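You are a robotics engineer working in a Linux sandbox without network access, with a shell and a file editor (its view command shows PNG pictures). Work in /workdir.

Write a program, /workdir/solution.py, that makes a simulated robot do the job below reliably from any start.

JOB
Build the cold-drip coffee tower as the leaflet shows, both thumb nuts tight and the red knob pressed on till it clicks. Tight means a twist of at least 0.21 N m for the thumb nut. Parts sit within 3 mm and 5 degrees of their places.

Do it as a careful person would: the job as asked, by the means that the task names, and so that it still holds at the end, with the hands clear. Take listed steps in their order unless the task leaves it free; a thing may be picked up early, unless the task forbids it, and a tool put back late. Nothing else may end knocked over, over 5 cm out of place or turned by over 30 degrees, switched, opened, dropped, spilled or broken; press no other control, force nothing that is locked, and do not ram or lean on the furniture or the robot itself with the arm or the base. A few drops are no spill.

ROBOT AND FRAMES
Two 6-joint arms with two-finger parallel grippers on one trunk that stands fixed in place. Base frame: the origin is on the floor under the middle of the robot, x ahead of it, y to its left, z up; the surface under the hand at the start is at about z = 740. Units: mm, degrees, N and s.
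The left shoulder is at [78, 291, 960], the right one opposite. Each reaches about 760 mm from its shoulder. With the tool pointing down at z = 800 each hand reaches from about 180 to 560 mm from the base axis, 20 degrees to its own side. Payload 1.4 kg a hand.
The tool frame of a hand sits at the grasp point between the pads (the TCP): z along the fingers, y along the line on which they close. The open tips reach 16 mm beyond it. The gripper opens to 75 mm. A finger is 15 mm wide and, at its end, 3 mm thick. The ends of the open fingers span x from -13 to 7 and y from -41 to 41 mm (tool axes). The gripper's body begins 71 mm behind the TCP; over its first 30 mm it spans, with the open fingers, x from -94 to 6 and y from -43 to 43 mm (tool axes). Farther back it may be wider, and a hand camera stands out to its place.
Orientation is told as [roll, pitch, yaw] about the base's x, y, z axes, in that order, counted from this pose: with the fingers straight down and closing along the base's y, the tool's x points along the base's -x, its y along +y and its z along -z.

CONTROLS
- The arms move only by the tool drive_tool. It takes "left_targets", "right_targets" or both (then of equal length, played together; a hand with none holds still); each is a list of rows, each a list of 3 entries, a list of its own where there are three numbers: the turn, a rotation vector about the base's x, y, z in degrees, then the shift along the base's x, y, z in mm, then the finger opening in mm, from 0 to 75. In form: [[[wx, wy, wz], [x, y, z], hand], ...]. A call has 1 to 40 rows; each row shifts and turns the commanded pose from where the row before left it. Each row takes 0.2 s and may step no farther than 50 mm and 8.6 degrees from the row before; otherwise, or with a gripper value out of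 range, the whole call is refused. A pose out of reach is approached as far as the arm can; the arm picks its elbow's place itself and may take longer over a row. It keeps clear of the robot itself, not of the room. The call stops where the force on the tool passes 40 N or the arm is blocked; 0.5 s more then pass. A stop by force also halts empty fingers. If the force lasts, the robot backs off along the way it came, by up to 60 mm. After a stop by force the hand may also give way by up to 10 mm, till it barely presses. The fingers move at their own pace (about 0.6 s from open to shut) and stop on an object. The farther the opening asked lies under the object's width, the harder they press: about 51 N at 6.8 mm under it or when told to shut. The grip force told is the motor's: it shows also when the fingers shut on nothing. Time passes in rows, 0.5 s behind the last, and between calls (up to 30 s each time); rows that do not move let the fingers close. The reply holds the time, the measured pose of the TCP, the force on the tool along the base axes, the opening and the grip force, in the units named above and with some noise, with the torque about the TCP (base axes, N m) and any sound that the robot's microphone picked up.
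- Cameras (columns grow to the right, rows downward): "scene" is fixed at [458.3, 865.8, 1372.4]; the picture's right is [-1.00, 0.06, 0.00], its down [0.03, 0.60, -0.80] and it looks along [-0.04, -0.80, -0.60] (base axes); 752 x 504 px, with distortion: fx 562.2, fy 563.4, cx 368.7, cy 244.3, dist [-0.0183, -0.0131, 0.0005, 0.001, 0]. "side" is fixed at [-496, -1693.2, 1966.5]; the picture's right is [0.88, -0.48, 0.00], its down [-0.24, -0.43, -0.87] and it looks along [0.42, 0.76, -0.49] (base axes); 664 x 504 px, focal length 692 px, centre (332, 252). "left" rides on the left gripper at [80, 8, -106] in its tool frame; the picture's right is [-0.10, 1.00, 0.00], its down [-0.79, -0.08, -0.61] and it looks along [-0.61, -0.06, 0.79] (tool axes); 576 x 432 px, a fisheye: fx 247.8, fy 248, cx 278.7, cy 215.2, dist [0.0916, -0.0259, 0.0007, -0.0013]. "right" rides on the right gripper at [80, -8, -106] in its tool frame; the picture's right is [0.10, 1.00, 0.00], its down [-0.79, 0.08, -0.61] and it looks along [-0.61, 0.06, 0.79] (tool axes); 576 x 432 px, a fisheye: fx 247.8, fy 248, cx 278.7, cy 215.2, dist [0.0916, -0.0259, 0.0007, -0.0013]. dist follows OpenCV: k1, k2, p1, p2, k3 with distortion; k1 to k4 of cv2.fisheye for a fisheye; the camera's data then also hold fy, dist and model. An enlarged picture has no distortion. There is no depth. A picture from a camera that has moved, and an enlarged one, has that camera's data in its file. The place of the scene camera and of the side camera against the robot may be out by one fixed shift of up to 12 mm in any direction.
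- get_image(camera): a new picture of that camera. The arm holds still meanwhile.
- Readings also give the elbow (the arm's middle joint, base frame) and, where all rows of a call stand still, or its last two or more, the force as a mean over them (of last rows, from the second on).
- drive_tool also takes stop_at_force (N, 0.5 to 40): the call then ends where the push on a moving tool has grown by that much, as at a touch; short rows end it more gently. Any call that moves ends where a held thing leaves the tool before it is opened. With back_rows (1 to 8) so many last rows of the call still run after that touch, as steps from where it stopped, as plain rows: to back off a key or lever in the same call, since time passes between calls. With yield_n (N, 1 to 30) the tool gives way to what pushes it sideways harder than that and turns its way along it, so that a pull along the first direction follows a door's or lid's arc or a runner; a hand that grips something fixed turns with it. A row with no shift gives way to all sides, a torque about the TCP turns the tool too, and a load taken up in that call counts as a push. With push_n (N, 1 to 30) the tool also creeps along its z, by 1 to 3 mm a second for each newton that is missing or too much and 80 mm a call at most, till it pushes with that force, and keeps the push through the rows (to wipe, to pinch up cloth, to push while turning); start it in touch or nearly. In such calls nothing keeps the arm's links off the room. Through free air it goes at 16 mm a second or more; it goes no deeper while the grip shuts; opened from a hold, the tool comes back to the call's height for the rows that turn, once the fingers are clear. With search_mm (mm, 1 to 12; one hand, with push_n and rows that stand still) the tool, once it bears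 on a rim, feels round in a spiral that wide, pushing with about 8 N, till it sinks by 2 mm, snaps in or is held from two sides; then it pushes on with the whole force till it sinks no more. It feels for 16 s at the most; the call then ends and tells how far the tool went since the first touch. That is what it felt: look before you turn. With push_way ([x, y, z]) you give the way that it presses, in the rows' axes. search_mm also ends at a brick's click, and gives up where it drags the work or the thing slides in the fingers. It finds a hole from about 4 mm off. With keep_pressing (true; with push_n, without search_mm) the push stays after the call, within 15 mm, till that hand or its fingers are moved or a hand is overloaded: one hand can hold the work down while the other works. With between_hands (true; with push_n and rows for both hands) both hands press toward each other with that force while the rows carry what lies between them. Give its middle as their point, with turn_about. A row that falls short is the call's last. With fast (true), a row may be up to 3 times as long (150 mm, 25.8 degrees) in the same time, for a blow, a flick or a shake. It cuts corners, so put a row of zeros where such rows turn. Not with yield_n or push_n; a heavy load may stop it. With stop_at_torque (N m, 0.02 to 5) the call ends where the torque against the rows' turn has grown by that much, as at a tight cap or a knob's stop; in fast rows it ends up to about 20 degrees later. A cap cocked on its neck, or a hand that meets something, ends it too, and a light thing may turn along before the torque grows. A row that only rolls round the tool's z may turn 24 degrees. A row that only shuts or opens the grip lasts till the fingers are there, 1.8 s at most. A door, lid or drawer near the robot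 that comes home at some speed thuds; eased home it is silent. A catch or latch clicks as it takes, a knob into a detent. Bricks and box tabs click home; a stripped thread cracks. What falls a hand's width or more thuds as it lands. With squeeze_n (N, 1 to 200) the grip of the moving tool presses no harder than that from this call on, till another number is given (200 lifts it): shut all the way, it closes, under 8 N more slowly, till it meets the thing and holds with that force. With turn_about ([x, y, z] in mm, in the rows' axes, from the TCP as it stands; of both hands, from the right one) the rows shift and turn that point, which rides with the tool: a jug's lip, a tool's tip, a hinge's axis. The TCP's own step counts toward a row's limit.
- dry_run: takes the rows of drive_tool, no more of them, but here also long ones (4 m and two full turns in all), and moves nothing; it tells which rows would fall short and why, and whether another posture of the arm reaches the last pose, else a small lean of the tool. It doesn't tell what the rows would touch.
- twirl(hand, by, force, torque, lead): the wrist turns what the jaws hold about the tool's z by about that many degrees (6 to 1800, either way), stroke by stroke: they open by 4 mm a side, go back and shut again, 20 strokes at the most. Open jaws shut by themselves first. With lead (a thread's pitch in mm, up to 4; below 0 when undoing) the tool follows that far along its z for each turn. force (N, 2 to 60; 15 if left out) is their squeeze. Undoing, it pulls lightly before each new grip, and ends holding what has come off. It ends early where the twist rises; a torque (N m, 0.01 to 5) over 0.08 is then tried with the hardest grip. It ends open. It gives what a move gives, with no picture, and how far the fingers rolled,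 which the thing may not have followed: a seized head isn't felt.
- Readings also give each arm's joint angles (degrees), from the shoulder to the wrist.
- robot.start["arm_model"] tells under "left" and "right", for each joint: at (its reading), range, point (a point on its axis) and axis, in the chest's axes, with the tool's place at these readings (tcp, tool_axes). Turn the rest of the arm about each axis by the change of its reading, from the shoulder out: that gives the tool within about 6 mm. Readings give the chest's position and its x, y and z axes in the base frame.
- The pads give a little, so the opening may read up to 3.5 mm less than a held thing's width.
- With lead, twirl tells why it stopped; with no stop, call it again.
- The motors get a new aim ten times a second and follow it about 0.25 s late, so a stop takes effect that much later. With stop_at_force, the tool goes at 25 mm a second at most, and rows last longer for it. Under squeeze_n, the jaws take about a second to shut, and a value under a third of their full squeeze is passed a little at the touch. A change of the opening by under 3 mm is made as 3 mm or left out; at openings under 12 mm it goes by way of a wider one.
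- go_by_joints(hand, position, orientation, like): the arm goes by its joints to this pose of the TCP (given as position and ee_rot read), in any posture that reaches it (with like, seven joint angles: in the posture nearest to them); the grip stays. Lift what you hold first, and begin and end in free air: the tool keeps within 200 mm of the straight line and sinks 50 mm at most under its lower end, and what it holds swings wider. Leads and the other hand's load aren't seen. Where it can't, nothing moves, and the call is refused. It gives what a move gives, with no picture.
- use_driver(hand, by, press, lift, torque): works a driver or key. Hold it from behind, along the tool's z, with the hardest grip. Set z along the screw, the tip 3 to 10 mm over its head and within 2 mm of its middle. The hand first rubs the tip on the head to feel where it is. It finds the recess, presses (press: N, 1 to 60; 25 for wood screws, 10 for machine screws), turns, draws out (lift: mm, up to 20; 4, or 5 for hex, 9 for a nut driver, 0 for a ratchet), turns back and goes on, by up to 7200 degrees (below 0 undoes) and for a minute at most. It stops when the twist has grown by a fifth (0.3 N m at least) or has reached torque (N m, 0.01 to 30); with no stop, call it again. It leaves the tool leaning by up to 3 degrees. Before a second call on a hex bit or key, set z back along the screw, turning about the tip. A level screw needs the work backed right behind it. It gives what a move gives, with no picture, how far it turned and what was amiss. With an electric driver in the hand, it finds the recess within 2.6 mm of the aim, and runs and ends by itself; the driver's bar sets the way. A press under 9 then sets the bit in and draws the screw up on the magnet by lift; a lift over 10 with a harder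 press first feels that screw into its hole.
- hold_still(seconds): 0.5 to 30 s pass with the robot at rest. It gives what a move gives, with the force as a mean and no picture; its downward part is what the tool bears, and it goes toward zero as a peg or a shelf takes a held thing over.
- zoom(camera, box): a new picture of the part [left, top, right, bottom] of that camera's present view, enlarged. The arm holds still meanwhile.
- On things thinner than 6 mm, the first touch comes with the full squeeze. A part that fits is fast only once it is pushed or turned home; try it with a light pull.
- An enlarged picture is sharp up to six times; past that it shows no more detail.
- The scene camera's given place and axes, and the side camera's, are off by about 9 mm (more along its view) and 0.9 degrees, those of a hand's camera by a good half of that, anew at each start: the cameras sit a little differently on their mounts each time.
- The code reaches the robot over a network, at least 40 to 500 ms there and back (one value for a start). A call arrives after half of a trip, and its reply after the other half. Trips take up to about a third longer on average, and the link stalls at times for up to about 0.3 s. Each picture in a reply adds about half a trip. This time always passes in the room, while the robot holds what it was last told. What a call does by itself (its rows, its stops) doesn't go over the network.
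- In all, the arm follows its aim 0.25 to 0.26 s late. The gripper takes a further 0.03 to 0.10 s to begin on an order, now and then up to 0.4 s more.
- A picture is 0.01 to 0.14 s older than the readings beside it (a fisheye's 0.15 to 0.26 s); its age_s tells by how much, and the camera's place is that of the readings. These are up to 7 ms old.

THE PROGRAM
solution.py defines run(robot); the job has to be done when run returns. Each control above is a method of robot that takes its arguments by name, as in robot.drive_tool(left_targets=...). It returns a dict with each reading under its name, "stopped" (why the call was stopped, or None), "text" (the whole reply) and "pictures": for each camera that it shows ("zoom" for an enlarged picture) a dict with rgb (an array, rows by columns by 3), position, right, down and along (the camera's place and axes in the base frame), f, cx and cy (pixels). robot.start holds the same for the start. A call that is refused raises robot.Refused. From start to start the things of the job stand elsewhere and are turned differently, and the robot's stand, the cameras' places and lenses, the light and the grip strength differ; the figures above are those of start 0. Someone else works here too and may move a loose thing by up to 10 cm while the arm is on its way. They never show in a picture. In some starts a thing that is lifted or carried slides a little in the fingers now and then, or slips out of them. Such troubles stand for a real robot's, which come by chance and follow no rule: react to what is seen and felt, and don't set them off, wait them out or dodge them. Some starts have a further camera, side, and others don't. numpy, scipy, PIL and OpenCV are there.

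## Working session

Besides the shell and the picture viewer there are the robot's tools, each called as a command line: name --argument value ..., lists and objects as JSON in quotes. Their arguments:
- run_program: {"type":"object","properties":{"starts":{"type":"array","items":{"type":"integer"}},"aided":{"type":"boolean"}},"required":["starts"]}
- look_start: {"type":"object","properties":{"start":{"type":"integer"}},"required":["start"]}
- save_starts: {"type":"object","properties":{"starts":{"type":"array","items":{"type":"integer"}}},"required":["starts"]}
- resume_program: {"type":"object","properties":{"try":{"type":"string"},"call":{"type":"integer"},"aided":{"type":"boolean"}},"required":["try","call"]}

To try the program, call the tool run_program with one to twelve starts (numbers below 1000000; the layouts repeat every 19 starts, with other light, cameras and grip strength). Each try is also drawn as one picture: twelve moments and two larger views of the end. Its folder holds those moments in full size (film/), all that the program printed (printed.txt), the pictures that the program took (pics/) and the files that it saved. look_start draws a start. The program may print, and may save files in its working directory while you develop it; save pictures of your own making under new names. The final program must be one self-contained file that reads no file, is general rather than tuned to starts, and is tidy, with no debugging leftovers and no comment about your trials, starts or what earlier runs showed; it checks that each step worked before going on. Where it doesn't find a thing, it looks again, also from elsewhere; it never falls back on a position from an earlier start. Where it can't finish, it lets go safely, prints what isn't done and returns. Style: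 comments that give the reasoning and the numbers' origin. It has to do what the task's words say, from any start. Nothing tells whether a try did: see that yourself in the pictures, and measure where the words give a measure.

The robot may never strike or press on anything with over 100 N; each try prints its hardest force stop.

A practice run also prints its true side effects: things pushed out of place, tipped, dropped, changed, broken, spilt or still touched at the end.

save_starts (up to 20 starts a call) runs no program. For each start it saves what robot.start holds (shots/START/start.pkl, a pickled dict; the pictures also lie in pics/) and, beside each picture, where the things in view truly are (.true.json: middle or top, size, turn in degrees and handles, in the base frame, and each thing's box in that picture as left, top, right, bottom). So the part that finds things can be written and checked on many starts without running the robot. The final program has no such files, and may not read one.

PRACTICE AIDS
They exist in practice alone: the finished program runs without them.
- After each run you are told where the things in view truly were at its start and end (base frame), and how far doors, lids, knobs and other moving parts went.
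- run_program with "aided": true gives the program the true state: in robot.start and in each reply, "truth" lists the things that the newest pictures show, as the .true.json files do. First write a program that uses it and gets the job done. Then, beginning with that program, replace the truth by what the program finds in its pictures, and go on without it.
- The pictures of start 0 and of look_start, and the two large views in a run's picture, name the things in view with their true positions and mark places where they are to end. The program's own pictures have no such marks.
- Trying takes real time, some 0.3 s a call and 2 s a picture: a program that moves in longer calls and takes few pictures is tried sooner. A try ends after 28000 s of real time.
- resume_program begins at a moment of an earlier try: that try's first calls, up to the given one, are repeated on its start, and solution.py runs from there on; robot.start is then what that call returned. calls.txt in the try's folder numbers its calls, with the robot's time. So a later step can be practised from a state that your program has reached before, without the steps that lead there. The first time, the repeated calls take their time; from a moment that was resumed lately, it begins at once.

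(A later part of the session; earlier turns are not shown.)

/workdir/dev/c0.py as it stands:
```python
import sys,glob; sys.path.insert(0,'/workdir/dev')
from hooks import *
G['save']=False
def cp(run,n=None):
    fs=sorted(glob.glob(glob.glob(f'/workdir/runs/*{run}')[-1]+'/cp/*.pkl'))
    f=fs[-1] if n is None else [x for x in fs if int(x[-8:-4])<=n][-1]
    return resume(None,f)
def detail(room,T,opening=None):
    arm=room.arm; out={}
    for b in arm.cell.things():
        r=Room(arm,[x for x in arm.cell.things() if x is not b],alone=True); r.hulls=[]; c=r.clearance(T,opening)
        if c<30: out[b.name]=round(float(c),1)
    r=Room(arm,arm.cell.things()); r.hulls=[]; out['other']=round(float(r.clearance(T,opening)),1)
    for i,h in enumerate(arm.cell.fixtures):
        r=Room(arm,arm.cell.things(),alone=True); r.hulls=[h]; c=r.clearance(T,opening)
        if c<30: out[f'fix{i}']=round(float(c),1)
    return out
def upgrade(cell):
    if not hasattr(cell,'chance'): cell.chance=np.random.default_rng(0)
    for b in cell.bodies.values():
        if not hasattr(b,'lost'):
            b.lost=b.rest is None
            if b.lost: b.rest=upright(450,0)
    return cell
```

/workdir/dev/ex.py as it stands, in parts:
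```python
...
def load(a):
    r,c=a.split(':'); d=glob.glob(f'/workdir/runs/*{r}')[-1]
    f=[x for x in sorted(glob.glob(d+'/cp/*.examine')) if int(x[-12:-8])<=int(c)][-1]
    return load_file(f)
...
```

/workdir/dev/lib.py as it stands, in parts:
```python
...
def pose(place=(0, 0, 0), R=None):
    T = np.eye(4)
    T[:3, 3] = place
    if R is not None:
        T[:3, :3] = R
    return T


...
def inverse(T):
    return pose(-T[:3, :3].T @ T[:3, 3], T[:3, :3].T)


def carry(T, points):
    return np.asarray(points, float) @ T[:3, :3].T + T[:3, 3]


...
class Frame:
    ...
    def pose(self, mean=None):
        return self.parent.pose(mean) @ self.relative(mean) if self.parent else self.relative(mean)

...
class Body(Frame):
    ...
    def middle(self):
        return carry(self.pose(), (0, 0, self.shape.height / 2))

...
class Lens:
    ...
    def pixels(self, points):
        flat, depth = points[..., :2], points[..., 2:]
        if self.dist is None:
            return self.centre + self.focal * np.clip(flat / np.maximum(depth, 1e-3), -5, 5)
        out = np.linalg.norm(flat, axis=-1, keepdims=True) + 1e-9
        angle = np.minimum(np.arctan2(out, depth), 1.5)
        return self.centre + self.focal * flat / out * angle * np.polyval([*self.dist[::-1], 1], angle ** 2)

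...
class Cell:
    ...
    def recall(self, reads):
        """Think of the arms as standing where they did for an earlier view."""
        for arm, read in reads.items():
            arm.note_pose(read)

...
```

```bash
cd /workdir; sed -n 195,281p dev/src/60_room.py; cat dev/src/40_vision.py | sed -n 60,180p
```

```text
    def recall(self, reads):
        """Think of the arms as standing where they did for an earlier view."""
        for arm, read in reads.items():
            arm.note_pose(read)

    def hidden(self, points, eye, owner, but=None, fingers=True):
        """Which points something hides from the owner's camera. Solids are swollen, as their places are unsure."""
        solids = [(body.shape, body.pose(), 0.8) for body in self.things() if body is not but
                  and balls_hide(np.r_[body.middle(), body.shape.extent][None], points, eye).any()]
        solids.append((self.fixtures[0], np.eye(4), -22))      # the platform, without its margin
        hidden = np.zeros(len(points), bool)
        for arm in self.arms:
            T, foreign = arm.pose(), arm is not owner
            if (foreign or fingers) and balls_hide(np.r_[carry(T, (-20, 0, -80)), 150][None], points, eye).any():
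                solids += [(hull, T @ pose((0, y, 0)), 1 + 2 * foreign) for hull, y in hand_solids(arm.width, foreign)]
            if foreign:
                hidden |= balls_hide(arm.chain.balls(arm.chain.angles(T)[0]), points, eye)
        for solid, T, swell in solids:
            back = inverse(T)
            hidden |= solid.hides(carry(back, points), carry(back, eye), swell)
        return hidden

    def compare(self, view, body, riders=()):
        """Fit the body in the view, as one piece with its riders. Returns None if too little can show there."""
        def seen(mean):
            return inverse(view.camera.pose(mean)) @ body.pose(mean)

        self.recall(view.reads)
        T, owner, eye = seen(self.belief.mean), view.camera.parent, view.camera.pose()[:3, 3]
        nearest = min(np.linalg.norm(carry(T, point)) for point in ((0, 0, 0), (0, 0, body.shape.height)))
        step = np.clip(5 * nearest / view.lens.focal[0], 1, 4)      # points about 5 pixels apart
        edges = []
        for part in (body, *riders):
            points, ways = part.shape.shown(part.pose()).edges(carry(inverse(part.pose()), eye), step)
            rest = inverse(body.pose()) @ part.pose()
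            keep = view.lens.shows(carry(T @ rest, points))
            if keep.any() and part is not owner.fingers:
                keep[keep] = ~self.hidden(carry(part.pose(), points[keep]), eye, owner, part)
            edges.append((carry(rest, points), ways @ rest[:3, :3].T, keep))
        points, ways, keep = map(np.concatenate, zip(*edges))
        if keep.sum() < 15:
            return None
        slopes = self.belief.slopes(seen, np.union1d(view.camera.slots(), body.slots()))
        fit = view.fit(T, slopes @ self.belief.cov @ slopes.T, points[keep], ways[keep])
        return Fit(*fit, slopes, keep.mean(), keep.sum())

    def measure(self, view, body, least=0.6, most=5.0, riders=()):
        """Let the belief take the body's fit in the view, if that is good and credible. Returns its quality, or 0."""
        fit = self.compare(view, body, riders) if view else None
        if fit is None or fit.quality < least or fit.surprise > most:
            return 0
        self.belief.update(fit.slopes, fit.information, fit.pull)
        return fit.quality

    def remeasure(self, view, body, doubts, least, riders=()):
        """Measure a thing that may be well off its place, under one doubt after another. Returns whether it was seen.

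        A true fit mostly has a quality over 0.75, so the search goes on till then, and the best fit is kept.
        A wide search also finds false fits more easily, so each further doubt has to earn 0.05 more.
        """
        belief = self.belief
        start = belief.mean.copy()
        best = (least, start, belief.cov.copy())
        for level, doubt in enumerate(doubts):
            doubt()
            wide = belief.cov.copy()
            quality = self.measure(view, body, 0.3, riders=riders)
            if quality and level:       # the edges were drawn for the old place, so a second fit is truer
                belief.cov = wide.copy()
                quality = self.measure(view, body, 0.3, riders=riders)
            if quality - 0.05 * level > best[0]:
                best = (quality - 0.05 * level, belief.mean, belief.cov)
            belief.mean, belief.cov = start.copy(), wide
            if quality > 0.75:
                break
        belief.mean, belief.cov = best[1:]
        return best[0] > least


def balls_hide(balls, points, eye):
    way = eye - points
    toward = balls[:, None, :3] - points
    share = np.clip((toward * way).sum(axis=2) / (way * way).sum(axis=1), 0, 1)
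    return (np.linalg.norm(toward - share[..., None] * way, axis=2) < balls[:, 3:]).any(axis=0)


    return cv2.GaussianBlur(image, (0, 0), sigma)


def doubled(normals):
    """Directions at twice their angle, so that light-to-dark and dark-to-light count alike."""
    x, y = normals[..., 0], normals[..., 1]
    return np.stack([x * x - y * y, 2 * x * y], axis=-1)


def edge_field(image, faint):
    """Each pixel's doubled edge normal, of length near 1 where the contrast is well over faint."""
    slopes = np.stack([cv2.Sobel(image, cv2.CV_32F, *order, scale=1 / 8) for order in ((1, 0), (0, 1))], axis=-1)
    field = doubled(slopes).sum(axis=2)
    return field / (np.linalg.norm(field, axis=-1, keepdims=True) + faint ** 2)


class View:
    """One picture and its edges. To spare memory, what else is derived from it is kept for the latest views only."""

    FAINT = 0.035       # change of log colour per pixel that wood grain and noise stay under

    def __init__(self, camera, picture, reads):
        self.camera, self.lens, self.reads, self.rgb = camera, Lens(picture), reads, picture["rgb"]
        self.field = edge_field(self.image(), self.FAINT)

    @functools.lru_cache(maxsize=2)
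    def image(self):
        """The picture as log colour, in which neither exposure nor colour cast changes an edge."""
        return blurred(np.log(self.rgb.astype(np.float32) + 16), 0.8)

    @functools.lru_cache(maxsize=6)
    def softened(self, blur):
        return blurred(self.field, blur)

    def draw(self, T, points, ways):
        """Pixels and normals of edge points, and how the pixels move per mm or degree of the part."""
        pixels = self.lens.pixels(carry(T, points))
        motion = np.stack([self.lens.pixels(carry(T, points + step)) - pixels for step in np.eye(3) * 0.1], 2) * 10
        tangents = np.einsum("nij,nj->ni", motion, ways)
        normals = tangents[:, ::-1] * (1, -1) / (np.linalg.norm(tangents, axis=1, keepdims=True) + 1e-9)
        return pixels, normals, np.dstack([motion, np.radians(np.cross(points[:, None], motion))])

    def agreement(self, pixels, normals, blur):
        """How well edges at these pixels lie along the picture's, to within blur pixels."""
        field = self.softened(2 ** round(np.log2(max(blur, 1))))
        return np.einsum("...nk,nk->...n", sample(field, pixels), doubled(normals).astype(np.float32))

    def search(self, pixels, normals, motion, cov):
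        """The twist that lays the drawn edges best on the picture's.

        Rods and rims have many parallel edges, each a false fit to get stuck on. So twists
        are drawn from all that the covariance allows, and the best breed in ever finer steps.
        """
        chance, root = self.camera.parent.cell.chance, np.linalg.cholesky(cov)
        few = chance.permutation(len(pixels))[:130]
        pixels, normals, motion = pixels[few], normals[few], motion[few] @ root
        across = np.einsum("ni,nij->nj", normals, motion)
        spread = np.percentile(np.linalg.norm(across, axis=1), 85)
        motion = motion.reshape(-1, 6).T.astype(np.float32)
        draws = 1.5 * chance.normal(size=(int(np.clip(300 * spread, 600, 4000)), 6))
        for step in np.geomspace(max(spread / 3, 1.5), 0.7, 4 + int(spread > 10)):
            moved = pixels + (draws.astype(np.float32) @ motion).reshape(len(draws), -1, 2)
            score = np.maximum(self.agreement(moved, normals, step * 0.7), 0).mean(axis=1)
            order = np.argsort(-score * (1 - 0.004 * (draws ** 2).sum(axis=1)))     # ties go to the nearer one
            best = draws[order[0]]
            scatter = np.linalg.cholesky(np.linalg.inv(2 * np.eye(6) + across.T @ across / len(few) / (step / 2) ** 2))
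            draws = draws[order[:40]]
            draws = np.vstack([draws, draws.repeat(25, axis=0) + chance.normal(size=(1000, 6)) @ scatter.T])
        return root @ best

    def nearest_edges(self, pixels, normals, sigma):
        """Along each normal: the offset to the picture's edge, and how sure that match is (0 to 1)."""
        offsets = np.arange(-int(2.5 * sigma) - 2.5, int(2.5 * sigma) + 2.6, 0.5)
        lines = pixels[:, None] + offsets[:, None] * normals[:, None]
        aside = (normals[:, ::-1] * (1, -1))[:, None]
        profile = np.mean([sample(self.image(), lines + k * aside, cv2.INTER_CUBIC) for k in (-1.5, 0, 1.5)], axis=0)
        contrast = np.linalg.norm(profile[:, 2:] - profile[:, :-2], axis=2)
        before, here, after = contrast[:, :-2], contrast[:, 1:-1], contrast[:, 2:]
        peak = (here > before) & (here >= after)
        offsets = offsets[2:-2] + peak * 0.25 * (before - after) / np.minimum(before + after - 2 * here, -1e-6)
        parallel = (sample(self.field, lines[:, 2:-2]) * doubled(normals)[:, None]).sum(axis=2)
        weights = peak * np.maximum(parallel, 0) * np.exp(-0.5 * (offsets / sigma) ** 2)
        total = weights.sum(axis=1)
        return (weights * offsets).sum(axis=1) / (total + 1e-9), np.minimum(total / 0.5, 1)

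    def fit(self, T, cov, points, ways):
        """Fit a part that is expected at T (camera axes) with the given covariance.

        Returns what the picture tells about the part's twist from T, as information matrix
        and pull; then the fit's quality and surprise.
        """
        cov = cov + 1e-6 * np.eye(6)
        prior = np.linalg.inv(cov)
        pixels, normals, motion = self.draw(T, points, ways)
        twist = self.search(pixels, normals, motion, cov)
        # Sizes are known to about 0.15 mm and edges to 0.3 px. These errors are shared by
        # neighbouring points, so all points together count as no more than 16.
        noise = np.hypot(0.3, 0.15 * self.lens.focal[0] / np.linalg.norm(carry(T, points), axis=1).mean())
        share = min(16 / len(points), 0.2)
        # Growing the part by 0.1 mm is a seventh unknown: it keeps size from passing for distance.
        outward = points - points.mean(axis=0)
        outward *= 0.1 / np.sqrt((outward ** 2).sum(axis=1).mean())
        for sigma in np.geomspace(max(3 * noise, 2.5), max(noise, 0.8), 5):
            pixels, normals, motion = self.draw(nudged(T, twist), points, ways)
            slopes = np.einsum("ni,nij->nj", normals, motion)
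            offsets, sure = self.nearest_edges(pixels, normals, sigma)
            weights = sure * share / noise ** 2
            growth = (slopes[:, :3] * outward).sum(axis=1)
            mixed = slopes.T @ (weights * growth)
            weighted = slopes.T * weights - np.outer(mixed, weights * growth) / (1 + weights @ growth ** 2)
            information, pull = weighted @ slopes, weighted @ (offsets + slopes @ twist)
            twist = np.linalg.solve(information + prior, pull)
        return information, pull, sure.mean(), np.sqrt(twist @ prior @ twist)


# A measurement of a pose. Quality is the share of the drawn edges that found an edge, surprise
# how many standard deviations it lies from the expected pose, share how much of it is in view, and
# count how many edge points that makes.
Fit = collections.namedtuple("Fit", "information pull quality surprise slopes share count")
```

```bash
cd /workdir/dev; cat > nu.py <<'E'
from ex import *
G['verbose']=0
ims=[]
for a in sys.argv[1:]:
    cell,body,views,centre,truth=load(a)
    for v in views:
        cell.recall(v.reads)
        p=v.lens.pixels(carry(inverse(v.camera.pose()),body.middle()))
        f=v.lens.focal[0]/np.linalg.norm(carry(inverse(v.camera.pose()),body.middle()))
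        r=int(max(24,body.shape.extent*1.3)*f); x,y=p.astype(int)
        im=cv2.copyMakeBorder((255*(v.rgb/255.)**.7).astype(np.uint8),r,r,r,r,0)[y:y+2*r,x:x+2*r]
        ims.append(cv2.resize(im[::-1,::-1,::-1],(480,480),interpolation=cv2.INTER_CUBIC)); print(a,f)
C=2 if len(ims)<5 else 4; ims+=[np.zeros_like(ims[0])]*(-len(ims)%C)
cv2.imwrite('/workdir/pics/m.png',np.vstack([np.hstack(ims[i:i+C]) for i in range(0,len(ims),C)]))
E
python3 nu.py 045_start66:103 045_start60:65
```

```text
045_start66:103 4.9533718955657875
045_start66:103 4.856729159263266
045_start60:65 4.944546287391297
045_start60:65 4.916120522440461
```

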